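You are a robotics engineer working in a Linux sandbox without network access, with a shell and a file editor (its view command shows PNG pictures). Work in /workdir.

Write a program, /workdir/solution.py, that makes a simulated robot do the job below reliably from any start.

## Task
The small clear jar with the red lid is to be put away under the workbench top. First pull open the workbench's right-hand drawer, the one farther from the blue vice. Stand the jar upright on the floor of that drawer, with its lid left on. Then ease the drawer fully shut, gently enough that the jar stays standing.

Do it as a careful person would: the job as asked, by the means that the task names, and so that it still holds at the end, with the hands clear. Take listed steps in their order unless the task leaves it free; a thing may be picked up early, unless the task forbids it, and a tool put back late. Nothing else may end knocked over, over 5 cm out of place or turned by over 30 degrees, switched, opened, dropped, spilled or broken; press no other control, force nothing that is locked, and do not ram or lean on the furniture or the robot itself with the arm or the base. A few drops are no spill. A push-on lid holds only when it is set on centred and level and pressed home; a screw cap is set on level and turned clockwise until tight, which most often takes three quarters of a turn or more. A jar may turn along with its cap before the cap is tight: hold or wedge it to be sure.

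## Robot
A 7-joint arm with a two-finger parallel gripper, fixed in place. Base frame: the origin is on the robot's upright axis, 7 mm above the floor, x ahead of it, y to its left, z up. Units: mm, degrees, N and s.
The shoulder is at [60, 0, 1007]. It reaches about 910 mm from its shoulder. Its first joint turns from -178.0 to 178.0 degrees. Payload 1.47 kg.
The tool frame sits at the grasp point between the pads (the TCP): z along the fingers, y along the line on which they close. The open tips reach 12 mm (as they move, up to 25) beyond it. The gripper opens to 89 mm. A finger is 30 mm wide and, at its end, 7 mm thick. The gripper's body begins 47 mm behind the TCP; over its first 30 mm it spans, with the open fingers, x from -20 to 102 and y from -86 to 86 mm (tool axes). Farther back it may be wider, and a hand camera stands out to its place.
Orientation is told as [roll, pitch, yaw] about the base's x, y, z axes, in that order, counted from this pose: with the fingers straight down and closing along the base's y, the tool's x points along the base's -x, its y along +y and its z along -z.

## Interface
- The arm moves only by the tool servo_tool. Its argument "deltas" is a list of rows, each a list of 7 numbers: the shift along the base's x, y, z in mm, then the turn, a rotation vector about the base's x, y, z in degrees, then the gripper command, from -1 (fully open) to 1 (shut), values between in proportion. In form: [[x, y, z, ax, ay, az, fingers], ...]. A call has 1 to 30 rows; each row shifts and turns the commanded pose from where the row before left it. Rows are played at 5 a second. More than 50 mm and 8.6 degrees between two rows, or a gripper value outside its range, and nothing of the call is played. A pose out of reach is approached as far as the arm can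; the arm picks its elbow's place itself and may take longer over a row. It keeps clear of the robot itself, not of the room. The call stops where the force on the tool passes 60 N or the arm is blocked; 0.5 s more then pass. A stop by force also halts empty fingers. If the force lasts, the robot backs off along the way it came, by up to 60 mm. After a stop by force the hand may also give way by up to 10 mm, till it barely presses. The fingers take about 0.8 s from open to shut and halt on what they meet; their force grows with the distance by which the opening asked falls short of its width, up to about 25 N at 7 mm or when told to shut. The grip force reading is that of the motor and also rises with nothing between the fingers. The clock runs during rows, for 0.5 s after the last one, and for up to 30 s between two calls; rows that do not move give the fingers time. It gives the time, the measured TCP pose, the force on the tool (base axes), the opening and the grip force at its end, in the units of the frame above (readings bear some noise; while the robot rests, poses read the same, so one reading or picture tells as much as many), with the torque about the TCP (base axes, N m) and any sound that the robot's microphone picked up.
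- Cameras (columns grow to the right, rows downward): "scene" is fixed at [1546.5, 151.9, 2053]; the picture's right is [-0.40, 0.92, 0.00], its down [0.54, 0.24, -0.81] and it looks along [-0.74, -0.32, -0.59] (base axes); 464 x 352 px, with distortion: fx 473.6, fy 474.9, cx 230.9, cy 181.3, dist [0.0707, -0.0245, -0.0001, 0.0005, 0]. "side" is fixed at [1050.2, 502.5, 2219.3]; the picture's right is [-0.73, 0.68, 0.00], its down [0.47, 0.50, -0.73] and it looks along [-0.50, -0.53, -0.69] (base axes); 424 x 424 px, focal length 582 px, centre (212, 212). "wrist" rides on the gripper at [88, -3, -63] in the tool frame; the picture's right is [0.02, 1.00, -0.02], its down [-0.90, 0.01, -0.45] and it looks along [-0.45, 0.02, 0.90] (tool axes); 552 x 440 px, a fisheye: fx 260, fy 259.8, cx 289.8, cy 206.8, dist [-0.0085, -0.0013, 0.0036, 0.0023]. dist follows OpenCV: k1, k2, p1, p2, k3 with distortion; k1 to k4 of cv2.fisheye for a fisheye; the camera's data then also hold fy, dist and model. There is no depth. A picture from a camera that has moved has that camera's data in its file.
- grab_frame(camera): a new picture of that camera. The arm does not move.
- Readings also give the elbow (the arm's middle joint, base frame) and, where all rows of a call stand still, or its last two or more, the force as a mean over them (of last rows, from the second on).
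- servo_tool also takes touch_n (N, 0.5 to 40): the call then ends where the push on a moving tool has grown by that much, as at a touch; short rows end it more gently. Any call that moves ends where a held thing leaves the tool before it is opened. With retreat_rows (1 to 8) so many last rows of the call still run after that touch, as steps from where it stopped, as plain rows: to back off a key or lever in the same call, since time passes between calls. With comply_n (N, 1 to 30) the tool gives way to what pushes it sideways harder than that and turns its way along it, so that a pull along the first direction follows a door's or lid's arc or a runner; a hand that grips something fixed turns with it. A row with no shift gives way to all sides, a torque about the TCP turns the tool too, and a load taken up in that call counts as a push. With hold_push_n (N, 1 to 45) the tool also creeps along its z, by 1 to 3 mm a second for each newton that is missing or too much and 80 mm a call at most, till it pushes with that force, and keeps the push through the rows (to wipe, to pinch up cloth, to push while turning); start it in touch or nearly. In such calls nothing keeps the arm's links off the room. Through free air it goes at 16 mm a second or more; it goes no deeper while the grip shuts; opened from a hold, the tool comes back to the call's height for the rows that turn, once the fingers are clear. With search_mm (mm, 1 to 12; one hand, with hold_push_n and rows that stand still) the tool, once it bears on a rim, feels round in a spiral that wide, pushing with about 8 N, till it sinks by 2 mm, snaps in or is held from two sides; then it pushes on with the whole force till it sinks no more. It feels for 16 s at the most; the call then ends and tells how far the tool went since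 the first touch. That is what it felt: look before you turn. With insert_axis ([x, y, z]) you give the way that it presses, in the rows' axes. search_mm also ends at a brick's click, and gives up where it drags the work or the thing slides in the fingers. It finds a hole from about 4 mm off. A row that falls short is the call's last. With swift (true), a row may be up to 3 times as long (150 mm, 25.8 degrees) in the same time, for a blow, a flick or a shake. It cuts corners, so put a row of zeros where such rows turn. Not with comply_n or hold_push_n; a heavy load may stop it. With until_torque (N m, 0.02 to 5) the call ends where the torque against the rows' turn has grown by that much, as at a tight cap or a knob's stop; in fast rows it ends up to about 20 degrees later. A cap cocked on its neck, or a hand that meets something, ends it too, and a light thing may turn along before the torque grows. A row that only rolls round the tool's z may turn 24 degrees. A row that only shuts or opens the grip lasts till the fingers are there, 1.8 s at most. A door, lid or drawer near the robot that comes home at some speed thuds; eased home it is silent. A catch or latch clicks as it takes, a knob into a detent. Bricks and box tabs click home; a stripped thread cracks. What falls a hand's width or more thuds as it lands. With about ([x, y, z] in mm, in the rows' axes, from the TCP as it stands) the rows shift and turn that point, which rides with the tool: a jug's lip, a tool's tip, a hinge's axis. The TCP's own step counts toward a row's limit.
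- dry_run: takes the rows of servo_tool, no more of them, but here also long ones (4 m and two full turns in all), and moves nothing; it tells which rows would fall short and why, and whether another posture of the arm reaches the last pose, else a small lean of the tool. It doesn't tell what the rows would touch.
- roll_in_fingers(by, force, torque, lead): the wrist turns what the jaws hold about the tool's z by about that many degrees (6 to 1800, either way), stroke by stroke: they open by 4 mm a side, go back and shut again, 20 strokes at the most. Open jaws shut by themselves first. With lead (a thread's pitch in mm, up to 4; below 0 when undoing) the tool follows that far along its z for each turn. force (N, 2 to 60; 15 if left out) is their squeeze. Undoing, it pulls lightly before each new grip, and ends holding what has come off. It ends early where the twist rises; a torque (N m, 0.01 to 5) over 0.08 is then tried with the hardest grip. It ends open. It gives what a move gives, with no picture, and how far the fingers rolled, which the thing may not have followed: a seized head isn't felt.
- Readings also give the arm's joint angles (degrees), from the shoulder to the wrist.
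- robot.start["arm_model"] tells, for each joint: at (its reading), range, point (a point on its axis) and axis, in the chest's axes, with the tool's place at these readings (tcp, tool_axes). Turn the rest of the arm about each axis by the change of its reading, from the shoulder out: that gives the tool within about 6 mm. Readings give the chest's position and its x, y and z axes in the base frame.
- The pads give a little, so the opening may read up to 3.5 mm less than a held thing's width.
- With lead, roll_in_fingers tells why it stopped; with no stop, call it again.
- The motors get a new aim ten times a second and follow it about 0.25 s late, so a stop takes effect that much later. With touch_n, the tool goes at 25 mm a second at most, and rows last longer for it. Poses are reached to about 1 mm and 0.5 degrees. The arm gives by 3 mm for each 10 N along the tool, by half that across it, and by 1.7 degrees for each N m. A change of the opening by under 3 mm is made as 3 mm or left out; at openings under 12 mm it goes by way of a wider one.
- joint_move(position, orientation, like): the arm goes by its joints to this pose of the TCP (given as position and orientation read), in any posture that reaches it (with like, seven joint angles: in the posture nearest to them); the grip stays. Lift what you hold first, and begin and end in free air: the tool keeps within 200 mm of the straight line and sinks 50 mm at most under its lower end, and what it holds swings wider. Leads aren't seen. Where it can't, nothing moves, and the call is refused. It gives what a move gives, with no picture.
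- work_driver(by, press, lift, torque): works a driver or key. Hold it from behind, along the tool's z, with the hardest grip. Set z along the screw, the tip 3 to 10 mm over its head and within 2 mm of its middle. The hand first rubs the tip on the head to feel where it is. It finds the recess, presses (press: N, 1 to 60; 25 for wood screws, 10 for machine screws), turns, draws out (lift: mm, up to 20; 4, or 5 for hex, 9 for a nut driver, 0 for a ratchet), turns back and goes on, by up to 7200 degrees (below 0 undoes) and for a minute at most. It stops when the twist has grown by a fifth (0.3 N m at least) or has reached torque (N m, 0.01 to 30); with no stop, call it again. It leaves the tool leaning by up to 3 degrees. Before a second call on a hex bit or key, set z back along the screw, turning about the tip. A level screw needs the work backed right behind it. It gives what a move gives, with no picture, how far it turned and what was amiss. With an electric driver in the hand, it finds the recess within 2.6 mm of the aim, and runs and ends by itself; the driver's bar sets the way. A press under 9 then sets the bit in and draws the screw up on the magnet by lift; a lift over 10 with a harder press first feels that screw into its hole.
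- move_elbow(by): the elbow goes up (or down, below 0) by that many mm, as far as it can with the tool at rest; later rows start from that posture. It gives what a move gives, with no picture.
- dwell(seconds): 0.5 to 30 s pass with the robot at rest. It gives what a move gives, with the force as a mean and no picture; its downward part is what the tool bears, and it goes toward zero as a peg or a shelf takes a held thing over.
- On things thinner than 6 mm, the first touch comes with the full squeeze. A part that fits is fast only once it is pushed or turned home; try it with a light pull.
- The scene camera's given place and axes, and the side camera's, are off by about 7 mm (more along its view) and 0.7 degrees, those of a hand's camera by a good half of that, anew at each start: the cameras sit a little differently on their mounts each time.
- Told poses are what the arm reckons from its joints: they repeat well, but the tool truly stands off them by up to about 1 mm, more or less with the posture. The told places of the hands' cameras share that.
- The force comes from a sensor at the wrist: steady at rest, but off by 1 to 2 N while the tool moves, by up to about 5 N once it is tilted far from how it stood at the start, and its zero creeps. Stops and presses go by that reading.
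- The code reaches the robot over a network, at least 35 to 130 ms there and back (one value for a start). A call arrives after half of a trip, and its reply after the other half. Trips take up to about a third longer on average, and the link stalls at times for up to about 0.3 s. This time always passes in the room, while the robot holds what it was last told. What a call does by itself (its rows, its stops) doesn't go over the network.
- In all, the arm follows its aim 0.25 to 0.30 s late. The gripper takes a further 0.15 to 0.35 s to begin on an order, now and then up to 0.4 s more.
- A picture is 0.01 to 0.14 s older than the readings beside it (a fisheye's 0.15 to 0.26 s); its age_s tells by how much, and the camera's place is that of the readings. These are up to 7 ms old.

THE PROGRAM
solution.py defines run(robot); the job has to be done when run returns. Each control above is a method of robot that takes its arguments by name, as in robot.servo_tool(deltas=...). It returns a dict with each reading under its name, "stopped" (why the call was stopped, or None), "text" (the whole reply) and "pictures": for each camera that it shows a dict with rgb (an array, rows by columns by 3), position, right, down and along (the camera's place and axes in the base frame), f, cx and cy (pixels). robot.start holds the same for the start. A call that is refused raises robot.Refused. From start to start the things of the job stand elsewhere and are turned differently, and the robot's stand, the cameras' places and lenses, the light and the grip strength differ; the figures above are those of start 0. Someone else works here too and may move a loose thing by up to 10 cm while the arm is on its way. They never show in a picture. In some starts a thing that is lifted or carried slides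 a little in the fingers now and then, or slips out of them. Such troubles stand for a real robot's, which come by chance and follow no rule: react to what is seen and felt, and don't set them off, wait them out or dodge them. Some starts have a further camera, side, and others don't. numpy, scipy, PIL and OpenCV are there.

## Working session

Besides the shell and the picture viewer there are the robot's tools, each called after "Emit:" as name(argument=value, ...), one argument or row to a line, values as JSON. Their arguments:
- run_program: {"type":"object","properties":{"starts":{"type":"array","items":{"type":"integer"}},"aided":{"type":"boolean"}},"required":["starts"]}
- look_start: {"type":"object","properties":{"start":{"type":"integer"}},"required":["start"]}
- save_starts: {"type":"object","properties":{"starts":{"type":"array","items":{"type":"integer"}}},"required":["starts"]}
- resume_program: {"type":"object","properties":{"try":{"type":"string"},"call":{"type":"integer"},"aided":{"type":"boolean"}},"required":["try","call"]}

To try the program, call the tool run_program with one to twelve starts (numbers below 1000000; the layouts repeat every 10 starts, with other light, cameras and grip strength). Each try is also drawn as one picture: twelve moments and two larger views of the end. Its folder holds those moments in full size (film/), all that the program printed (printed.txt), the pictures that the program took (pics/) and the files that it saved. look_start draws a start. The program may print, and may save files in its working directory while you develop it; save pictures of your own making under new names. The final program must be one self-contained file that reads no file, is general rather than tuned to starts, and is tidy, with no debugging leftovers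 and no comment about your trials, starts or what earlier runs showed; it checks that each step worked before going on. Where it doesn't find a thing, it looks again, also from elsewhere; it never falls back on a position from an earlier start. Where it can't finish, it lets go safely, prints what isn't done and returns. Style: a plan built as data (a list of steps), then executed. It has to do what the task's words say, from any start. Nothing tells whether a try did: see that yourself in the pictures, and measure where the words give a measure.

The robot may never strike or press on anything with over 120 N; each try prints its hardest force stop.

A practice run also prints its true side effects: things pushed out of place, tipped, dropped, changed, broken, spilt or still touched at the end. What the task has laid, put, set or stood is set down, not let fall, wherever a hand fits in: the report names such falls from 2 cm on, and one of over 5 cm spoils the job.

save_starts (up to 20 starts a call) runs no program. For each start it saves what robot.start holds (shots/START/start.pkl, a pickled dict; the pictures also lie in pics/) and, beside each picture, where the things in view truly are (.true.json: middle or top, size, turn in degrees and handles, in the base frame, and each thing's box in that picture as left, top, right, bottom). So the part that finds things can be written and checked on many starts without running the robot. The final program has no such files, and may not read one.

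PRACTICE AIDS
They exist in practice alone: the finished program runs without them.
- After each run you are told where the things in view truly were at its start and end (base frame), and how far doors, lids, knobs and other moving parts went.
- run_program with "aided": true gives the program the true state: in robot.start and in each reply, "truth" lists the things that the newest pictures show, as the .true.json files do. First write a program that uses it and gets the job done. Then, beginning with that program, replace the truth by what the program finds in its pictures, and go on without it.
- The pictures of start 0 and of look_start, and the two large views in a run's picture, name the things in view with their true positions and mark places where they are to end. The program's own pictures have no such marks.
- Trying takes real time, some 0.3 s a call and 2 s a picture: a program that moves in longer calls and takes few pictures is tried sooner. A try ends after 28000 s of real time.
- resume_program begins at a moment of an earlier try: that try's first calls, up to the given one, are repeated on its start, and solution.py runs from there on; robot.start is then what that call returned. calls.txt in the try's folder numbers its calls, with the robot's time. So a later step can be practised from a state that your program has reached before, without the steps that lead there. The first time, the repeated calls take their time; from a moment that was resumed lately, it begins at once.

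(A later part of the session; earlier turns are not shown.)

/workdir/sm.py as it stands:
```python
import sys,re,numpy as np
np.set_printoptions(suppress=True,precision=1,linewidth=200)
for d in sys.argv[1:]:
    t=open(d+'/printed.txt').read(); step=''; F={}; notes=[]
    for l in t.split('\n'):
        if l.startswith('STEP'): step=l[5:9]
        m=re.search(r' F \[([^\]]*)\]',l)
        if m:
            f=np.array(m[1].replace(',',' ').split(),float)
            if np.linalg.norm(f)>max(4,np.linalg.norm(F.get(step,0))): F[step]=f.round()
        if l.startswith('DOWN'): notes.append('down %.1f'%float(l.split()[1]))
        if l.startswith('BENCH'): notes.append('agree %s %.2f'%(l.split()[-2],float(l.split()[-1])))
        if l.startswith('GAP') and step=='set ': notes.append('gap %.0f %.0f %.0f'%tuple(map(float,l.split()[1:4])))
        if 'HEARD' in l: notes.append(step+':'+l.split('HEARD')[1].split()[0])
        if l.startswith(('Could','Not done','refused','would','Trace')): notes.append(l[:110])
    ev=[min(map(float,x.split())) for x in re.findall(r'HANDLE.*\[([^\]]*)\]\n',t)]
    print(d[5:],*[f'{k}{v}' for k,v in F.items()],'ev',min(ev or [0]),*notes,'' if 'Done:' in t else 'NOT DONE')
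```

Emit:
run_program(
  starts=[36,37,38,39,40,41,42,43,44,45,46,47],
)

```text
start 36: the program ran to its end; ended at 157 s after 124 calls; force stops 0; side effects: none; picture: runs/009_start36/film.png
truly, at the start (base frame, mm): right workbench drawer middle [656.0, -560.0, 735.0], slid to 0.0 (shut 0.0, open 544.0); nut jar middle [453.0, -560.0, 903.0], turned 17.0 degrees; spent battery tub middle [336.0, -694.0, 895.0], turned -144.0 degrees
truly, at the end (base frame, mm): right workbench drawer middle [656.0, -560.0, 735.0], slid to -0.0 (shut 0.0, open 544.0); nut jar middle [620.0, -522.0, 750.0], turned 22.0 degrees; jar lid middle [620.0, -522.0, 790.0], turned 22.0 degrees; cross screwdriver middle [669.0, -611.0, 876.0], turned 30.0 degrees; spent battery tub middle [336.0, -694.0, 895.0], turned -144.0 degrees; hammer middle [910.0, -396.0, 875.0], turned -143.0 degrees
truly, parts that move: right workbench drawer slides from 0 (shut) to 544 (open) mm: 0 at the start, 0 to 284.1 on the way, -0 at the end

start 37: the program ran to its end; ended at 153 s after 116 calls; force stops 0; side effects: none; picture: runs/009_start37/film.png
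truly, at the start (base frame, mm): right workbench drawer middle [748.0, -389.0, 742.0], slid to 62.8 (shut 0.0, open 544.0); nut jar middle [596.0, -561.0, 905.0], turned 111.0 degrees; spent battery tub middle [494.0, -642.0, 900.0], turned -122.0 degrees; jar lid middle [596.0, -561.0, 941.0], turned 111.0 degrees
truly, at the end (base frame, mm): right workbench drawer middle [797.0, -428.0, 742.0], slid to 0.0 (shut 0.0, open 544.0); nut jar middle [760.0, -399.0, 752.0], turned 143.0 degrees; cross screwdriver middle [794.0, -420.0, 883.0], turned 60.0 degrees; jar lid middle [760.0, -399.0, 788.0], turned 143.0 degrees; sanding block middle [718.0, -605.0, 881.0], turned -116.0 degrees; hammer middle [1036.0, -236.0, 881.0], turned -137.0 degrees
truly, parts that move: right workbench drawer slides from 0 (shut) to 544 (open) mm: 62.8 at the start, 0 to 290.4 on the way, 0 at the end

start 38: the program ran to its end; ended at 154 s after 117 calls; force stops 0; side effects: none; picture: runs/009_start38/film.png
truly, at the start (base frame, mm): right workbench drawer middle [757.0, 276.0, 736.0], slid to 88.1 (shut 0.0, open 544.0); nut jar middle [805.0, 177.0, 905.0], turned -95.0 degrees
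truly, at the end (base frame, mm): right workbench drawer middle [844.0, 266.0, 736.0], slid to 0.0 (shut 0.0, open 544.0); cross screwdriver middle [882.0, 263.0, 875.0], turned 117.0 degrees; sanding block middle [856.0, 55.0, 876.0], turned -140.0 degrees; hammer middle [912.0, 593.0, 875.0], turned -98.0 degrees; spent battery tub middle [690.0, -86.0, 893.0], turned -70.0 degrees
truly, parts that move: right workbench drawer slides from 0 (shut) to 544 (open) mm: 88.1 at the start, -0 to 295.4 on the way, 0 at the end; started screw turns from 0 (shut) to 1656 (open) degrees: 0 at the start, 0 to 0 on the way, 0 at the end; parts scale tare button slides from 0 (shut) to 2 (open) mm: -0 at the start, -0 to -0 on the way, -0 at the end

start 39: the program ran to its end; ended at 161 s after 120 calls; force stops 0; side effects: none; picture: runs/009_start39/film.png
truly, at the start (base frame, mm): right workbench drawer middle [137.0, -927.0, 733.0], slid to 0.0 (shut 0.0, open 544.0); nut jar middle [54.0, -840.0, 900.0], turned -133.0 degrees; spent battery tub middle [-186.0, -829.0, 893.0], turned 142.0 degrees
truly, at the end (base frame, mm): right workbench drawer middle [137.0, -927.0, 733.0], slid to 0.0 (shut 0.0, open 544.0); nut jar middle [135.0, -940.0, 747.0], turned -135.0 degrees; cross screwdriver middle [75.0, -960.0, 874.0], turned 47.0 degrees; hammer middle [401.0, -973.0, 873.0], turned 177.0 degrees; jar lid middle [135.0, -940.0, 786.0], turned -135.0 degrees; sanding block middle [-62.0, -944.0, 873.0], turned 144.0 degrees; spent battery tub middle [-186.0, -829.0, 893.0], turned 142.0 degrees
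truly, parts that move: right workbench drawer slides from 0 (shut) to 544 (open) mm: 0 at the start, 0 to 333.4 on the way, 0 at the end; started screw turns from 0 (shut) to 1656 (open) degrees: 0 at the start, 0 to 0 on the way, 0 at the end

start 40: the program ran to its end; ended at 159 s after 120 calls; force stops 0; side effects: none; picture: runs/009_start40/film.png
truly, at the start (base frame, mm): right workbench drawer middle [192.0, -897.0, 728.0], slid to 0.0 (shut 0.0, open 544.0); nut jar middle [285.0, -822.0, 893.0], turned 76.0 degrees
truly, at the end (base frame, mm): right workbench drawer middle [192.0, -897.0, 728.0], slid to -0.0 (shut 0.0, open 544.0); nut jar middle [192.0, -928.0, 740.0], turned 62.0 degrees; cross screwdriver middle [167.0, -913.0, 867.0], turned -12.0 degrees; hammer middle [469.0, -902.0, 868.0], turned -156.0 degrees; jar lid middle [192.0, -928.0, 777.0], turned 62.0 degrees
truly, parts that move: right workbench drawer slides from 0 (shut) to 544 (open) mm: 0 at the start, 0 to 333.5 on the way, -0 at the end; started screw turns from 0 (shut) to 1656 (open) degrees: 0 at the start, 0 to 0 on the way, 0 at the end; started nail slides from 0 (shut) to 24 (open) mm: 0 at the start, 0 to 0 on the way, 0 at the end; parts scale tare button slides from 0 (shut) to 2 (open) mm: -0 at the start, -0 to -0 on the way, -0 at the end

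start 41: the program ran to its end; ended at 164 s after 121 calls; force stops 0; side effects: none; picture: runs/009_start41/film.png
truly, at the start (base frame, mm): right workbench drawer middle [655.0, -646.0, 731.0], slid to 0.0 (shut 0.0, open 544.0); nut jar middle [495.0, -648.0, 899.0], turned -134.0 degrees; jar lid middle [495.0, -648.0, 938.0], turned -134.0 degrees
truly, at the end (base frame, mm): right workbench drawer middle [655.0, -646.0, 731.0], slid to 0.0 (shut 0.0, open 544.0); nut jar middle [629.0, -609.0, 746.0], turned -129.0 degrees; cross screwdriver middle [647.0, -669.0, 872.0], turned 53.0 degrees; jar lid middle [629.0, -609.0, 785.0], turned -129.0 degrees; hammer middle [903.0, -490.0, 871.0], turned -161.0 degrees
truly, parts that move: right workbench drawer slides from 0 (shut) to 544 (open) mm: 0 at the start, 0 to 293.1 on the way, 0 at the end; started screw turns from 0 (shut) to 1656 (open) degrees: 0 at the start, 0 to 0 on the way, 0 at the end

start 42: the program ran to its end; ended at 152 s after 120 calls; force stops 0; side effects: none; picture: runs/009_start42/film.png
truly, at the start (base frame, mm): right workbench drawer middle [752.0, 548.0, 742.0], slid to 0.0 (shut 0.0, open 544.0); nut jar middle [590.0, 458.0, 907.0], turned -76.0 degrees; jar lid middle [590.0, 458.0, 944.0], turned -76.0 degrees
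truly, at the end (base frame, mm): right workbench drawer middle [752.0, 548.0, 742.0], slid to -0.0 (shut 0.0, open 544.0); nut jar middle [732.0, 526.0, 754.0], turned -78.0 degrees; cross screwdriver middle [728.0, 557.0, 882.0], turned 168.0 degrees; jar lid middle [732.0, 526.0, 791.0], turned -78.0 degrees; sanding block middle [885.0, 431.0, 882.0], turned -78.0 degrees; hammer middle [623.0, 757.0, 882.0], turned -38.0 degrees; spent battery tub middle [925.0, 275.0, 904.0], turned -33.0 degrees
truly, parts that move: right workbench drawer slides from 0 (shut) to 544 (open) mm: 0 at the start, 0 to 320.9 on the way, -0 at the end

start 43: the program ran to its end; ended at 154 s after 118 calls; force stops 0; side effects: none; picture: runs/009_start43/film.png
truly, at the start (base frame, mm): right workbench drawer middle [148.0, -892.0, 731.0], slid to 0.0 (shut 0.0, open 544.0); nut jar middle [144.0, -803.0, 894.0], turned 154.0 degrees; jar lid middle [144.0, -803.0, 929.0], turned 154.0 degrees; spent battery tub middle [-181.0, -776.0, 891.0], turned 170.0 degrees; cross screwdriver middle [128.0, -911.0, 872.0], turned -23.0 degrees
truly, at the end (base frame, mm): right workbench drawer middle [148.0, -892.0, 731.0], slid to 0.0 (shut 0.0, open 544.0); nut jar middle [143.0, -887.0, 741.0], turned 146.0 degrees; cross screwdriver middle [128.0, -911.0, 872.0], turned -23.0 degrees; hammer middle [405.0, -931.0, 870.0], turned 158.0 degrees; jar lid middle [143.0, -887.0, 776.0], turned 146.0 degrees; spent battery tub middle [-181.0, -776.0, 891.0], turned 170.0 degrees
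truly, parts that move: right workbench drawer slides from 0 (shut) to 544 (open) mm: 0 at the start, 0 to 327.5 on the way, 0 at the end; started screw turns from 0 (shut) to 1656 (open) degrees: 0 at the start, 0 to 0 on the way, 0 at the end; parts scale tare button slides from 0 (shut) to 2 (open) mm: -0 at the start, -0 to -0 on the way, -0 at the end; started nail slides from 0 (shut) to 24 (open) mm: 0 at the start, 0 to 0 on the way, 0 at the end

start 44: the program ran to its end; ended at 149 s after 117 calls; force stops 0; side effects: none; picture: runs/009_start44/film.png
truly, at the start (base frame, mm): right workbench drawer middle [95.0, -837.0, 741.0], slid to 75.7 (shut 0.0, open 544.0); nut jar middle [172.0, -752.0, 904.0], turned 180.0 degrees
truly, at the end (base frame, mm): right workbench drawer middle [92.0, -913.0, 741.0], slid to -0.0 (shut 0.0, open 544.0); nut jar middle [90.0, -897.0, 751.0], turned 168.0 degrees; cross screwdriver middle [79.0, -907.0, 882.0], turned -25.0 degrees; jar lid middle [90.0, -897.0, 786.0], turned 168.0 degrees; hammer middle [380.0, -966.0, 881.0], turned 157.0 degrees
truly, parts that move: right workbench drawer slides from 0 (shut) to 544 (open) mm: 75.7 at the start, -0 to 328.2 on the way, -0 at the end; started screw turns from 0 (shut) to 1656 (open) degrees: 0 at the start, 0 to 0 on the way, 0 at the end

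start 45: the program ran to its end; ended at 152 s after 120 calls; force stops 0; side effects: none; picture: runs/009_start45/film.png
truly, at the start (base frame, mm): right workbench drawer middle [212.0, -804.0, 734.0], slid to 85.5 (shut 0.0, open 544.0); nut jar middle [268.0, -752.0, 899.0], turned -94.0 degrees; jar lid middle [268.0, -752.0, 935.0], turned -94.0 degrees
truly, at the end (base frame, mm): right workbench drawer middle [218.0, -889.0, 734.0], slid to 0.1 (shut 0.0, open 544.0); nut jar middle [211.0, -877.0, 746.0], turned -106.0 degrees; cross screwdriver middle [234.0, -902.0, 874.0], turned 43.0 degrees; jar lid middle [211.0, -877.0, 782.0], turned -106.0 degrees; sanding block middle [57.0, -940.0, 874.0], turned 163.0 degrees; spent battery tub middle [-120.0, -817.0, 893.0], turned -140.0 degrees; hammer middle [491.0, -924.0, 873.0], turned -177.0 degrees
truly, parts that move: right workbench drawer slides from 0 (shut) to 544 (open) mm: 85.5 at the start, -0 to 334.9 on the way, 0.1 at the end; started screw turns from 0 (shut) to 1656 (open) degrees: 0 at the start, 0 to 0 on the way, 0 at the end; started nail slides from 0 (shut) to 24 (open) mm: 0 at the start, 0 to 0 on the way, 0 at the end; parts scale tare button slides from 0 (shut) to 2 (open) mm: -0 at the start, -0 to -0 on the way, -0 at the end

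start 46: the program ran to its end; ended at 154 s after 121 calls; force stops 0; side effects: none; picture: runs/009_start46/film.png
truly, at the start (base frame, mm): right workbench drawer middle [656.0, -560.0, 735.0], slid to 0.0 (shut 0.0, open 544.0); nut jar middle [453.0, -560.0, 903.0], turned 17.0 degrees; jar lid middle [453.0, -560.0, 943.0], turned 17.0 degrees; spent battery tub middle [336.0, -694.0, 895.0], turned -144.0 degrees
truly, at the end (base frame, mm): right workbench drawer middle [656.0, -560.0, 735.0], slid to -0.0 (shut 0.0, open 544.0); nut jar middle [625.0, -524.0, 750.0], turned 22.0 degrees; jar lid middle [625.0, -524.0, 790.0], turned 22.0 degrees; cross screwdriver middle [669.0, -611.0, 876.0], turned 30.0 degrees; hammer middle [910.0, -396.0, 875.0], turned -143.0 degrees; spent battery tub middle [336.0, -694.0, 895.0], turned -144.0 degrees
truly, parts that move: right workbench drawer slides from 0 (shut) to 544 (open) mm: 0 at the start, 0 to 290.8 on the way, -0 at the end

start 47: the program ran to its end; ended at 153 s after 116 calls; force stops 0; side effects: none; picture: runs/009_start47/film.png
truly, at the start (base frame, mm): right workbench drawer middle [748.0, -389.0, 742.0], slid to 62.8 (shut 0.0, open 544.0); nut jar middle [596.0, -561.0, 905.0], turned 111.0 degrees
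truly, at the end (base frame, mm): right workbench drawer middle [797.0, -428.0, 742.0], slid to 0.0 (shut 0.0, open 544.0); nut jar middle [764.0, -394.0, 752.0], turned 134.0 degrees; cross screwdriver middle [794.0, -420.0, 883.0], turned 60.0 degrees; jar lid middle [764.0, -394.0, 788.0], turned 134.0 degrees; sanding block middle [718.0, -605.0, 881.0], turned -116.0 degrees; hammer middle [1036.0, -236.0, 881.0], turned -137.0 degrees; spent battery tub middle [494.0, -642.0, 900.0], turned -122.0 degrees
truly, parts that move: right workbench drawer slides from 0 (shut) to 544 (open) mm: 62.8 at the start, -0 to 294.3 on the way, 0 at the end
```

```bash
cd /workdir && python3 sm.py runs/009*
```

```text
009_start36 pull[  7. -14.  13.] ease[ 0. 13. -8.] ev 39.0 Could not find its right-hand end: a pose is out of reach. agree 792 0.40 down 0.4 ease:click 
009_start37 pull[ 0. -5. -0.] ease[ 1. 12.  0.] ev 47.0 agree 810 0.32 down 0.3 ease:click 
009_start38 pull[ 3.  1. -4.] ease[-1.  8.  4.] ev 44.0 agree 805 0.33 down 15.0 ease:click 
009_start39 pull[ 4. -3.  5.] ease[ 3. 13.  3.] ev 43.0 agree 781 0.47 down -1.1 ease:click 
009_start40 pull[-0. -2.  6.] ease[1. 7. 0.] ev 41.0 agree 761 0.46 down 0.1 ease:click 
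009_start41 pull[  7. -20.  14.] ease[ 1. 18. -3.] ev 22.0 agree 701 0.29 down 2.4 ease:click 
009_start42 ease[-6. 14.  4.] ev 45.0 agree 539 0.49 down 0.1 ease:click 
009_start43 pull[ 4. -3.  6.] ease[-4. -7. -1.] ev 44.0 agree 784 0.42 down -0.4 ease:click 
009_start44 pull[-0. -6. -6.] ease[-2. 10. -0.] ev 43.0 refused [-72.2 -27.7 -45.  120.6 -34.1  44.5  23.7] agree 508 0.32 down 0.4 ease:click 
009_start45 pull[ 2. -2.  6.] ease[ 2. 16. 10.] ev 28.0 agree 814 0.43 down 0.4 ease:click 
009_start46 pull[ 2. -4.  5.] ease[-1. 14.  1.] ev 45.0 agree 820 0.32 down -0.2 ease:click 
009_start47 pull[ 2. -2.  4.] ease[2. 8. 3.] ev 39.0 agree 817 0.36 down -0.3 ease:click 
```

```bash
cd /workdir && cat build.sh && wc -l src/*.py && cat src/a_head.py src/b_vision.py
```

```text
#!/bin/sh
# build.sh dev | final
if [ "$1" = dev ]; then cat src/[a-z]_*.py > solution.py; else cat src/[a-y]_*.py | grep -v 'DEBUG' > solution.py; fi
python3 -m py_compile solution.py && wc -l solution.py
  118 src/a_head.py
  208 src/b_vision.py
  151 src/c_find.py
  150 src/d_arm.py
  368 src/e_job.py
   22 src/z_debug.py
 1017 total
"""Put the red-lidded jar away in the workbench's right-hand drawer.

Everything is found with the wrist camera and by touch. Lengths are in mm, angles in degrees.
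"""
from collections import namedtuple
from itertools import product

import cv2
import numpy as np
from scipy import ndimage
from scipy.optimize import least_squares
from scipy.spatial.transform import Rotation

UP = np.array([0.0, 0.0, 1.0])
CIRCLE = np.array([[np.cos(angle), np.sin(angle)] for angle in np.radians(range(0, 360, 4))])
FINGERS_DOWN = np.diag([-1.0, 1.0, -1.0])
FULL_OPENING = 89.0
BAR_OPENING = 32.0          # wide enough for the handle's bar, narrow enough to go behind it
HAND_BOXES = [              # the open hand, as opposite corners in the tool's frame
    ((-15, 44, -25), (15, 58, 20)), ((-15, -58, -25), (15, -44, 20)),
    ((-18, 44, -70), (18, 86, -30)), ((-18, -86, -70), (18, -44, -30)),
    ((-24, -52, -85), (24, 52, -47)), ((-40, -52, -200), (40, 52, -85)),
    ((24, -24, -80), (102, 24, -52)), ((-58, -28, -125), (-40, 28, -85)),
]

# The make of the workbench and the jar. These say where to search and what to expect.
USUAL_BENCH_HEIGHT = 860.0
HANDLE_FROM_END = 460.0
HANDLE_BELOW_TOP = 102.0
HANDLE_SETBACK = 19.0       # the shut drawer's bar lies this far behind the top's front edge
OVERHANG_CLEARED = 60.0     # this far out, a finger can get behind the bar from above
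BAR_WIDTH = 11.0
HANDLE_BOW = np.array([[-67, -38], [-65, -24], [-60, -12], [-47, -4], [0, 0],
                       [47, -4], [60, -12], [65, -24], [67, -38]], float)
FRONT_BEHIND_HANDLE = 62.0  # from the bar to the inside of the drawer's front
FRONT_BELOW_TOP = 44.0
FLOOR_BELOW_TOP = 153.0
DRAWER_HALF_WIDTH = 330.0
JAR_RADII = (26.0, 38.0)
JAR_HEIGHT = 2.72           # in radii of the lid
LID_HEIGHT = 0.40           # in radii of the lid

Pose = namedtuple("Pose", "position axes")
Jar = namedtuple("Jar", "top axis radius")  # top is the middle of the lid; axis points out of it


class Unfinished(Exception):
    """A step of the job could not be done."""


# ---------------------------------------------------------------- geometry

def unit(vector):
    return vector / np.linalg.norm(vector, axis=-1, keepdims=True)


def level(vector):
    return vector * [1.0, 1.0, 0.0]


def turn(axis, degrees):
    return Rotation.from_rotvec(np.asarray(axis) * degrees, degrees=True).as_matrix()


def pointing(heading, tilt):
    """Tool axes with the fingers tilted from straight down toward heading, the camera on top."""
    ahead = unit(level(heading))
    sin, cos = np.sin(np.radians(tilt)), np.cos(np.radians(tilt))
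    x, z = ahead * cos + UP * sin, ahead * sin - UP * cos
    return np.column_stack([x, np.cross(z, x), z])


def shifted(pose, by):
    return Pose(pose.position + by, pose.axes)


def backed(pose, by):
    return shifted(pose, -by * pose.axes[:, 2])


def difference(a, b):
    """The shift and the rotation vector that lead from pose a to pose b."""
    return b.position - a.position, Rotation.from_matrix(b.axes @ a.axes.T).as_rotvec(degrees=True)


def subdivide(start, waypoints, step, twist):
    """Poses along straight lines through the waypoints, at most step mm and twist degrees apart."""
    poses = []
    for goal in waypoints:
        shift, spin = difference(start, goal)
        count = int(max(np.linalg.norm(shift) / step, np.linalg.norm(spin) / twist)) + 1
        poses += [Pose(start.position + shift * part, turn(spin, part) @ start.axes)
                  for part in np.arange(1, count + 1) / count]
        start = goal
    return poses


def hand_points(spacing=12.0):
    """Points that fill the open hand, in the tool's frame."""
    blocks = [np.meshgrid(*[np.linspace(a, b, int((b - a) / spacing) + 2) for a, b in zip(*box)])
              for box in HAND_BOXES]
    return np.vstack([np.stack(block, -1).reshape(-1, 3) for block in blocks])


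class Bench:
    """A frame on the top's front edge: to the right as one faces it, out toward the robot, up."""

    def __init__(self, origin, out):
        self.origin, self.out = origin, unit(out)
        self.right = np.cross(UP, self.out)
        self.axes = np.array([self.right, self.out, UP])

    def at(self, right, out, up=0.0):
        return self.origin + np.stack(np.broadcast_arrays(right, out, up), -1) @ self.axes

    def local(self, point):
        return (point - self.origin) @ self.axes.T


# ---------------------------------------------------------------- vision

class View:
    """A picture of the wrist camera. mount corrects the camera's told place and axes."""

    def __init__(self, picture, tool, opening, mount=np.zeros(6)):
        self.picture, self.tool, self.opening = picture, tool, opening
        self.rgb = np.asarray(picture["rgb"], np.float32)
        self.focal = np.array([picture["f"], picture.get("fy", picture["f"])])
        self.centre = np.array([picture["cx"], picture["cy"]])
        self.angles = np.linspace(0.0, 1.5, 600)
        self.radii = self.angles * np.polyval([*picture["dist"][3::-1], 1.0], self.angles ** 2)
        self.remount(mount)
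        self.clear = self._clear_of_hand()

    def remount(self, mount):
        told = np.column_stack([self.picture[name] for name in ("right", "down", "along")])
        self.position = self.picture["position"] + told @ mount[:3]
        self.axes = told @ turn(mount[3:], 1.0)

    def _clear_of_hand(self):
        """The pixels that lie in the lens's circle and don't show the gripper."""
        height, width = self.rgb.shape[:2]
        pixels = np.stack(np.meshgrid(np.arange(width), np.arange(height)), -1)
        clear = np.linalg.norm(pixels - self.centre, axis=-1) < 0.5 * width
        rays = self.rays(pixels) @ self.tool.axes
        eye = (self.position - self.tool.position) @ self.tool.axes
        tips = np.interp(self.opening, [30, 65, FULL_OPENING], [29, 24, 17])
        for side in (-17.0, 0.0, 17.0):
            hit = eye + rays * ((side - eye[0]) / np.minimum(rays[..., :1], -1e-3))
            y, z = np.abs(hit[..., 1]) - self.opening / 2, hit[..., 2]
            clear &= ~((z < tips) & (y > -3) & (y < 16 + 0.6 * (tips - z)) | (z < -40))
        return clear

    def rays(self, pixels):
        plane = (pixels - self.centre) / self.focal
        radius = np.linalg.norm(plane, axis=-1, keepdims=True) + 1e-9
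        angle = np.interp(radius, self.radii, self.angles)
        return np.concatenate([plane / radius * np.sin(angle), np.cos(angle)], -1) @ self.axes.T

    def on_level(self, pixels, height):
        rays = self.rays(pixels)
        return self.position + rays * (height - self.position[2]) / np.minimum(rays[..., 2:], -0.02)

    def project(self, points):
        seen = (points - self.position) @ self.axes
        across = np.linalg.norm(seen[..., :2], axis=-1, keepdims=True) + 1e-9
        radius = np.interp(np.arctan2(across, seen[..., 2:]), self.angles, self.radii)
        return self.centre + self.focal * seen[..., :2] / across * radius

    def sample(self, grid):
        """The colours at a grid of points, and which of the points are in sight."""
        pixels = self.project(grid).astype(np.float32)
        colours = cv2.remap(self.rgb, pixels, None, cv2.INTER_LINEAR, borderMode=cv2.BORDER_REPLICATE)
        return colours, cv2.remap(self.clear.astype(np.uint8), pixels, None, cv2.INTER_NEAREST) > 0


def blur(image, sigma):
    return cv2.GaussianBlur(image, (0, 0), sigma)


def shrink(mask, pixels):
    return ndimage.minimum_filter(mask, 2 * pixels + 1, mode="constant")


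def woodiness(rgb):
    """High on bright, warm surfaces such as the top; low on the floor and on painted steel."""
    return rgb @ np.array([1.0, 0.3, -1.0], np.float32)


def hue(rgb):
    """Colour apart from brightness."""
    logs = np.log(rgb + 12.0)
    return logs - logs.mean(-1, keepdims=True)


def find_edge(views, height, shoulder):
    """The top's front edge, with the origin nearest to the shoulder; None if it isn't in sight."""
    cell, reach = 6.0, 1200.0
    ticks = np.arange(-reach, reach, cell)
    offsets = np.stack([*np.meshgrid(ticks, ticks), np.zeros((len(ticks),) * 2)], -1)
    centre = level(shoulder) + UP * height
    bearings = np.radians(np.arange(0, 360, 0.5))
    inwards = np.column_stack([np.cos(bearings), np.sin(bearings)])
    votes = np.zeros((len(inwards), len(ticks)))
    for view in views:
        colours, seen = view.sample(centre + offsets)
        rise = np.stack(np.gradient(blur(woodiness(colours), 1.2))[::-1], -1)
        steep = shrink(seen, 3) & (np.linalg.norm(rise, axis=-1) > 2.5)
        places, rise = offsets[steep][:, :2], rise[steep]
        for row, inward in zip(votes, inwards):
            bins = np.round(np.maximum(places @ inward, 0) / cell).astype(int)
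            row += np.bincount(bins, rise @ inward, len(ticks))
    votes[:, :int(300 / cell)] = 0
    bearing, distance = np.unravel_index(votes.argmax(), votes.shape)
    if votes.max() < 400:
        return None
    inward = np.append(inwards[bearing], 0.0)
    return Bench(centre + inward * distance * cell, -inward)


def refine_edge(views, bench):
    """Fit the front edge in pictures that were taken from over the top."""
    outs, found = np.arange(-25.0, 25.0, 0.5), []
    for view in views:
        rights = bench.local(view.position)[0] + np.arange(-300.0, 300.0, 4.0)
        colours, seen = view.sample(bench.at(rights, outs[:, None]))
        fall = -np.gradient(blur(woodiness(colours), 2.0), axis=0)
        good = seen.all(0) & (fall.max(0) > 0.5 * np.median(fall.max(0)))
        found.append(np.column_stack([rights, outs[fall.argmax(0)]])[good])
    right, out = np.vstack(found).T
    slope, offset = least_squares(lambda line: np.polyval(line, right) - out, [0.0, np.median(out)],
                                  loss="cauchy", x_scale=[0.01, 1.0]).x
    return Bench(bench.at(0.0, offset), bench.out - slope * bench.right)


def find_right_end(view, bench):
    """How far to the right the top ends; None if its corner isn't in sight."""
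    rights = bench.local(view.position)[0] + np.arange(-400.0, 800.0, 2.0)
    colours, seen = view.sample(bench.at(rights, np.arange(-30.0, -6.0, 2.0)[:, None]))
    beyond, _ = view.sample(bench.at(rights, np.arange(15.0, 40.0, 2.0)[:, None]))
    seen = seen.all(0)
    if seen.sum() < 100:
        return None
    rights, wood = rights[seen], np.median(woodiness(colours), 0)[seen]
    middle = (np.percentile(wood, 75) + np.median(woodiness(beyond)[:, seen])) / 2
    rough = np.cumsum(np.sign(wood - middle)).argmax()
    fall = -ndimage.gaussian_filter1d(wood, 3.0, order=1)
    fall[np.abs(rights - rights[rough] - 30) > 60] = 0
    end = fall.argmax()
    sharp = fall[end] > 0.08 * (np.percentile(wood, 75) - middle)
    return rights[end] if sharp and end < len(rights) - 10 and wood[end + 8:].mean() < middle else None


def bare_surface(colours, seen, tolerance):
    """Where a level surface shows its own colour rather than that of a thing on it."""
    smooth = blur(colours, 1.5)
    hues = hue(smooth)
    return seen & (np.linalg.norm(hues - np.median(hues[seen], 0), axis=-1) < tolerance)


def match_grain(views, bench, search):
    """Pairs of pixels that show the same bit of wood grain in two views."""
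    cell, half = 1.5, 14
    grid = bench.at(np.arange(-900.0, 0.0, cell), np.arange(-330.0, 60.0, cell)[:, None])
    grains, sights, bares = [], [], []
    for view in views:
        colours, seen = view.sample(grid)
        seen &= bench.local(grid)[..., 1] < -6
        shade = np.log(colours[..., 1:].sum(-1) + 20.0)
        grains.append(blur(shade, 1.0) - blur(shade, 5.0))
        sights.append(shrink(seen, half))
        bares.append(shrink(ndimage.binary_closing(bare_surface(colours, seen, 0.1), iterations=4), half + 4))
    pairs, wide = [], half + int(search / cell)
    inside = shrink(np.ones_like(sights[0]), wide)
    for a in range(len(views)):
        for b in range(a + 1, len(views)):
            mask = (inside & bares[a] & bares[b] & sights[a] & sights[b]).astype(np.uint8)
            corners = cv2.goodFeaturesToTrack(grains[a], 60, 0.003, 14, mask=mask, blockSize=11)
            here, there = [], []
            for x, y in [] if corners is None else corners[:, 0].astype(int):
                fit = cv2.matchTemplate(grains[b][y - wide:y + wide + 1, x - wide:x + wide + 1],
                                        grains[a][y - half:y + half + 1, x - half:x + half + 1],
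                                        cv2.TM_CCOEFF_NORMED)
                j, i = np.unravel_index(fit.argmax(), fit.shape)
                if fit[j, i] > 0.65 and 0 < min(i, j) and max(i, j) < len(fit) - 1:
                    slip = [i + vertex(fit[j, i - 1:i + 2]), j + vertex(fit[j - 1:j + 2, i])]
                    here.append(grid[y, x])
                    there.append(grid[y, x] + cell * (np.array(slip) - wide + half) @ bench.axes[:2])
            if here:
                pairs.append((views[a], views[a].project(np.array(here)),
                              views[b], views[b].project(np.array(there))))
    return pairs


def vertex(three):
    """Where the parabola through three neighbouring values peaks, from the middle one."""
    return 0.5 * (three[0] - three[2]) / (three[0] - 2 * three[1] + three[2] - 1e-9)


def calibrate(views, bench, mount, search):
    """The camera's mounting error and the top's height that make the grain agree in all views."""
    pairs = match_grain(views, bench, search)
    if not pairs:
        return None

    def mismatch(values):
        for view in views:
            view.remount(values[:6])
        return np.vstack([a.on_level(in_a, values[6]) - b.on_level(in_b, values[6])
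                          for a, in_a, b, in_b in pairs])[:, :2]

    def cost(values, scale):
        gaps = mismatch(values)
        gaps = gaps / (1 + (gaps ** 2).sum(1, keepdims=True) / scale ** 2) ** 0.4
        return np.append(gaps / 2.0, values[:6] / [3.0, 3.0, 4.0, 0.4, 0.4, 0.4])

    values = np.append(mount, bench.origin[2])
    for scale in (6.0, 1.0):
        values = least_squares(cost, values, args=(scale,), x_scale=[1, 1, 1, 0.1, 0.1, 0.1, 1]).x
    agreeing = (np.linalg.norm(mismatch(values), axis=1) < 1.5).sum()
    DEBUG.update(agree=agreeing, n=[len(p[1]) for p in pairs], med=np.median(np.linalg.norm(mismatch(values), axis=1)))
    if agreeing < 12:
        mismatch(np.append(mount, bench.origin[2]))
        return None
    return values[:6], Bench(level(bench.origin) + UP * values[6], bench.out)
```

```bash
cd /workdir && cat src/c_find.py src/d_arm.py
```

```text
def handle_evidence(view, bench, middles):
    """How much a bow stands out from the furniture's level lines at each of these places."""
    guess = middles.mean(0)
    sight = guess - view.position
    sight -= bench.right * (sight @ bench.right)
    across = unit(np.cross(sight, bench.right))
    parts = np.linspace(0, len(HANDLE_BOW) - 1, 200)
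    bow = np.column_stack([np.interp(parts, np.arange(len(HANDLE_BOW)), side) for side in HANDLE_BOW.T])
    run = np.append(0, np.cumsum(np.linalg.norm(np.diff(bow, axis=0), axis=1)))
    bow = bow[np.searchsorted(run, np.linspace(0, run[-1] - 1e-6, 33))]
    rays = middles[:, None] + bow @ bench.axes[:2] - view.position
    flat = rays * (sight @ sight / (rays @ sight))[..., None] + view.position - guess
    x, y = flat @ bench.right, flat @ across
    xs, ys = np.arange(-280.0, 280.0), np.arange(y.min() - 30, y.max() + 30)
    colours, seen = view.sample(guess + xs[:, None] * bench.right + ys[:, None, None] * across)
    seen = shrink(seen, 3)
    if seen.mean() < 0.1:
        return np.zeros(len(middles))
    slopes = np.concatenate(np.gradient(blur(np.log(colours + 15.0), 1.0), axis=(0, 1)), -1)
    usual = [np.median(row[ok], 0) if ok.any() else np.zeros(6) for row, ok in zip(slopes, seen)]
    busy = np.linalg.norm(slopes - np.array(usual)[:, None], axis=-1) ** 2
    busy = blur(busy / (busy + 9 * np.median(busy[seen])) * seen, 2.0)

    def at(sideways, upward):
        return ndimage.map_coordinates(busy, [y + upward - ys[0], x + sideways - xs[0]], order=1)

    normal = unit(np.stack([-np.gradient(y, axis=1), np.gradient(x, axis=1)], -1)) * 13.0
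    flanks = at(normal[..., 0], normal[..., 1]) + at(-normal[..., 0], -normal[..., 1])
    return (at(0.0, 0.0) - 0.5 * flanks).mean(1)


def find_handle(views, bench, low, high):
    """The middle of the handle's bar, in the bench's frame, between two corners; or None."""
    for step in (3.0, 0.75):
        ticks = [np.arange(a, b + 1e-6, step) for a, b in zip(low, high)]
        places = np.stack(np.meshgrid(*ticks), -1).reshape(-1, 3)
        evidence = np.array([handle_evidence(view, bench, bench.at(*places.T)) for view in views])
        best = evidence.sum(0).argmax()
        low, high = np.maximum(places[best] - step, low), np.minimum(places[best] + step, high)
    DEBUG['ev'] = np.round(evidence[:, best] * 100)
    return places[best] if evidence[:, best].min() > 0.2 else None


def redness(rgb):
    """High from pink through red to orange, in light and shade; low on wood and on grey."""
    red, green, blue = np.moveaxis(rgb, -1, 0)
    return (red - np.maximum(green, blue) - 0.3 * np.maximum(green - blue, 0)) / (red + 15.0)


def red_patches(view):
    """Each red patch's thickest spot and its outline, as pixels, but for what the hand hides."""
    red, clear = redness(blur(view.rgb, 0.8)), shrink(view.clear, 1)
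    for threshold in (0.27, 0.35, 0.45):
        labels, _ = ndimage.label(ndimage.binary_opening(red > threshold, np.ones((3, 3))))
        depth = ndimage.distance_transform_edt(labels)
        for label in np.flatnonzero(np.bincount(labels.ravel())[1:] > 150) + 1:
            patch = (labels == label).astype(np.uint8)
            outline = cv2.findContours(patch, cv2.RETR_EXTERNAL, cv2.CHAIN_APPROX_NONE)[0][0][:, 0]
            seen = clear[outline[:, 1], outline[:, 0]]
            if seen.mean() > 0.6:
                core = np.array(ndimage.maximum_position(depth * patch)[::-1], float)
                yield core, sharpen_outline(view, outline.astype(float))[seen]


def sharpen_outline(view, pixels):
    """Move each pixel of an outline to where the colour changes most."""
    outward = unit((np.roll(pixels, 4, 0) - np.roll(pixels, -4, 0))[:, ::-1] * [1, -1] + 1e-6)
    steps = np.arange(-4.0, 4.1, 0.5)
    line = (pixels[:, None] + outward[:, None] * steps[:, None]).astype(np.float32)
    colours = cv2.remap(blur(view.rgb, 0.8), line, None, cv2.INTER_LINEAR)
    change = np.einsum("ijk,ik->ij", np.gradient(colours, axis=1), colours[:, -1] - colours[:, 0])
    weight = np.maximum(change, 1e-3).astype(float) ** 4
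    return pixels + outward * (weight @ steps / weight.sum(1))[:, None]


def lid_rim(jar, scale=1.0):
    across = unit(np.cross(jar.axis, [1.0, 0.0, 1.0]))
    return jar.top + scale * jar.radius * CIRCLE @ [across, np.cross(jar.axis, across)]


def lid_misfit(view, pixels, jar):
    """How far each pixel lies outside the lid's outline, and that outline's length, in pixels."""
    rim = lid_rim(jar)
    rims = view.project(np.vstack([rim - jar.axis, rim - jar.axis * LID_HEIGHT * jar.radius]))
    extents = (rims @ CIRCLE.T).max(0)
    return (pixels @ CIRCLE.T - extents).max(1), 2 * np.pi * extents.mean()


def resting_jar(floor, x, y, radius, bearing=None):
    """A jar at the height floor: upright, or on its side with the lid toward bearing."""
    if bearing is None:
        return Jar(np.array([x, y, floor + JAR_HEIGHT * radius]), UP, radius)
    return Jar(np.array([x, y, floor + radius]), turn(UP, bearing)[:, 0], radius)


def find_jars(view, floors, radii, lying=False):
    """The jars at rest at these heights whose lid would match a red patch, the best match first."""
    found, bearings = [], [[bearing] for bearing in range(0, 360, 45)] if lying else [[]]
    for (core, pixels), floor, bearing in product(red_patches(view), floors, bearings):
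        height = resting_jar(floor, 0.0, 0.0, np.mean(radii), *bearing).top[2]
        if not radii[0] < np.ptp(view.on_level(pixels, height), axis=0).max() < 7 * radii[1]:
            continue
        fit = least_squares(lambda values: lid_misfit(view, pixels, resting_jar(floor, *values))[0],
                            [*view.on_level(core, height)[:2], np.mean(radii), *bearing],
                            loss="cauchy", f_scale=0.8, max_nfev=40)
        jar = resting_jar(floor, *fit.x)
        gaps, length = lid_misfit(view, pixels, jar)
        match = 1.1 * (np.abs(gaps) < 0.007 * length).sum() / length
        DEBUG.setdefault('fits', []).append((jar.top.round(), round(float(jar.radius), 1), round(float(match), 2), fit.x[3:].round()))
        if radii[0] < jar.radius < radii[1] and match > 0.65:
            found.append((match, jar))
    DEBUG['err'] = max([m for m, _ in found] + [0])
    return [jar for _, jar in sorted(found, key=lambda pair: -pair[0])]


def lid_in_place(view, jar):
    """Whether the view still shows red where the jar's lid should be."""
    colours, seen = view.sample(lid_rim(jar, 0.7)[None] - 4.0 * jar.axis)
    DEBUG['inplace'] = np.mean((redness(colours) > 0.27) | ~seen)
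    return np.mean((redness(colours) > 0.27) | ~seen) > 0.85


def clutter_at(view, bench, points):
    """At how many of these points the view shows something other than the bare top."""
    colours, seen = view.sample(bench.at(np.arange(-800, -50, 10), np.arange(-200, -10, 10)[:, None]))
    wood = np.median(hue(colours[seen]), 0)
    colours, seen = view.sample(points[None])
    seen &= bench.local(view.on_level(view.project(points), bench.origin[2]))[:, 1] < -8.0
    return np.sum(seen & (np.linalg.norm(hue(colours) - wood, axis=-1) > 0.2))


def find_room(view, bench, handle):
    """How far to the right a stretch of the drawer's floor is bare, near its middle; or None."""
    cell, half = 3.0, 95.0
    rights = handle[0] + np.arange(-300.0, 300.0, cell)
    outs = np.arange(30.0, handle[1] - FRONT_BEHIND_HANDLE - 45.0, cell)
    colours, seen = view.sample(bench.at(rights, outs[:, None], -FLOOR_BELOW_TOP))
    seen = shrink(seen, 5)[5:-5]
    if seen.mean() < 0.7:
        return None
    colours = blur(colours, 2.0)[5:-5]
    # Each row is compared with itself, because the shadows of the top and the front run along rows.
    tint = np.linalg.norm(hue(colours) - np.median(hue(colours), 1, keepdims=True), axis=-1)
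    edges = np.abs(np.gradient(np.log(colours.sum(-1) + 30.0), axis=1))
    clutter = (seen & ((tint > 0.12) | (edges > 0.04))).mean(0)
    clutter = ndimage.maximum_filter1d(ndimage.uniform_filter1d(clutter, 9), int(2 * half / cell),
                                       mode="constant", cval=1.0)
    DEBUG['clutter'] = np.round(clutter[40:-40:10] * 100)
    free = rights[clutter < 0.12]
    return free[np.abs(free - handle[0]).argmin()] if len(free) else None


# ---------------------------------------------------------------- the arm

class Kinematics:
    """A model of the arm, to foresee the postures through which a path of the tool leads."""

    def __init__(self, start):
        model = {name: np.array(value, float) for name, value in start["arm_model"].items()}
        chest, axes = np.array(start["chest position"]), np.array(start["chest axes"])
        self.zero, (self.low, self.high) = model["at"], model["range"].T
        self.points, self.hinges = chest + model["point"] @ axes, unit(model["axis"] @ axes)
        self.tool = Pose(chest + model["tcp"] @ axes, (model["tool_axes"] @ axes).T)
        self.shoulder = self.points[0]

    def forward(self, joints):
        """The tool's pose, the Jacobian (metres and radians) and the elbow's place."""
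        turns = Rotation.from_rotvec(self.hinges * (joints - self.zero)[:, None], degrees=True).as_matrix()
        axes, shift, points, hinges = np.eye(3), np.zeros(3), [], []
        for point, hinge, own in zip(self.points, self.hinges, turns):
            points.append(axes @ point + shift)
            hinges.append(axes @ hinge)
            shift, axes = shift + axes @ (point - own @ point), axes @ own
        tool = Pose(axes @ self.tool.position + shift, axes @ self.tool.axes)
        return tool, np.hstack([np.cross(hinges, tool.position - points) / 1000.0, hinges]).T, points[3]

    def reaches(self, pose):
        """Whether the wrist, which stands 76 mm off the tool's axis, is near enough to the shoulder."""
        x, y, z = (backed(pose, 247.0).position - self.shoulder) @ pose.axes
        return np.hypot(np.hypot(x, y) - 76.0, z) < 622.0

    def solve(self, joints, goal, free=np.ones(7)):
        """The posture that reaches goal with the least change of the free joints; or None."""
        for _ in range(40):
            tool, jacobian, _ = self.forward(joints)
            shift, spin = difference(tool, goal)
            error, jacobian = np.append(shift / 1000.0, np.radians(spin)), jacobian * free
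            if np.linalg.norm(error) < 1e-3:
                return joints
            change = jacobian.T @ np.linalg.solve(jacobian @ jacobian.T + 1e-5 * np.eye(6), error)
            joints = joints + np.degrees(change) * min(1.0, 0.3 / np.abs(change).max())
        return None

    def strain(self, joints, poses):
        """How near the arm comes to a joint's limit, a singularity or a low elbow along the poses."""
        strains = []
        for pose in poses:
            joints = self.solve(joints, pose)
            if joints is None:
                return np.inf
            _, jacobian, elbow = self.forward(joints)
            room = np.append(np.minimum(joints - self.low, self.high - joints) / [40, 25, 40, 12, 25, 12, 25],
                             [np.linalg.svd(jacobian, compute_uv=False)[-1] / 0.06,
                              (elbow[2] - self.shoulder[2] + 130.0) / 130.0])
            if room.min() <= 0:
                return np.inf
            strains.append((room ** -4).sum())
        return max(strains) + np.mean(strains)

    def postures(self, poses):
        """The postures at the first pose from which the arm can follow the rest, easiest first."""
        x, y, _ = poses[0].position - self.shoulder
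        bearing, found = np.degrees(np.arctan2(y, x)), []
        for swivel in range(-75, 76, 15):
            seed = np.array([bearing - swivel, 10.0, swivel, 110.0, 0.0, 50.0, 0.0])
            joints = self.solve(seed, poses[0], free=np.arange(7) != 2)
            if joints is not None:
                found.append((self.strain(joints, poses) * (1 + abs(swivel) / 200), joints))
        DEBUG['post'] = [(round(j[2]), round(float(s), 1)) for s, j in found]
        return [joints for strain, joints in sorted(found, key=lambda pair: pair[0]) if strain < np.inf]


class Arm:
    """The robot's controls in terms of poses. aim is the commanded pose, which rows start from."""

    def __init__(self, robot):
        self.robot, self.reading = robot, robot.start
        self.model = Kinematics(robot.start)
        self.aim, self.fingers, self.heard = self.pose, -1.0, ""

    @property
    def pose(self):
        told = Rotation.from_euler("xyz", self.reading["orientation"], degrees=True).as_matrix()
        return Pose(np.array(self.reading["position"], float), told @ FINGERS_DOWN)

    @property
    def opening(self):
        return self.reading["opening"]

    def holds(self, width):
        return self.fingers == 1.0 and 0.6 * width < self.opening < width + 8.0

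    def rows(self, poses):
        return [[*np.concatenate(difference(a, b)).tolist(), self.fingers]
                for a, b in zip([self.aim] + poses, poses)]

    def play(self, poses, **options):
        """Go through the poses, one a row. False if the arm stopped or fell short on the way."""
        self.heard = ""
        for first in range(0, len(poses), 30):
            batch = poses[first:first + 30]
            self.reading = self.robot.servo_tool(deltas=self.rows(batch), **options)
            DEBUG['show'](self, batch, options)
            self.heard += str(self.reading.get("heard", ""))
            if self.reading["stopped"] or "out of reach" in self.reading["text"]:
                self.aim = self.pose
                return False
            self.aim = batch[-1]
        return True

    def travel(self, *waypoints, step=40.0):
        return self.play(subdivide(self.aim, waypoints, step, 8.0))

    def move(self, *waypoints, step=40.0):
        if not self.travel(*waypoints, step=step):
            raise Unfinished(self.reading["stopped"] or "a pose is out of reach")

    def feel(self, goal, force, step=5.0):
        """Creep toward goal till the push on the tool grows by force. True if it got there."""
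        return self.play(subdivide(self.aim, [goal], step, 4.0), touch_n=force)

    def grip(self, opening):
        self.fingers = float(1.0 - 2.0 * opening / FULL_OPENING)
        self.play([self.aim])

    def prepare(self, *waypoints):
        """Go to the first waypoint, high over the bench, in a posture that suits the later ones."""
        first, poses = waypoints[0], subdivide(waypoints[0], waypoints, 35.0, 12.0)
        orientation = Rotation.from_matrix(first.axes @ FINGERS_DOWN).as_euler("xyz", degrees=True)
        for joints in self.model.postures(poses):
            try:
                self.reading = self.robot.joint_move(position=first.position.tolist(),
                                                     orientation=orientation.tolist(), like=joints.tolist())
            except self.robot.Refused:
                DEBUG['print']('refused', joints)
                continue
            DEBUG['print']('posture', joints, DEBUG['post']); DEBUG['show'](self, [first], {})
            self.aim = self.pose
            if self.reading["stopped"]:
                raise Unfinished(self.reading["stopped"])
            if "fall short" not in self.robot.dry_run(deltas=self.rows(list(waypoints)))["text"]:
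                return
            DEBUG['print'](self.robot.dry_run(deltas=self.rows(list(waypoints)))["text"])
        raise Unfinished("no posture of the arm suits the way")

    def look(self, mount):
        self.play([self.aim] * 2)
        picture = self.robot.grab_frame(camera="wrist")["pictures"]["wrist"]
        DEBUG['snap'](self, picture)
        return View(picture, self.pose, self.opening, mount)
```

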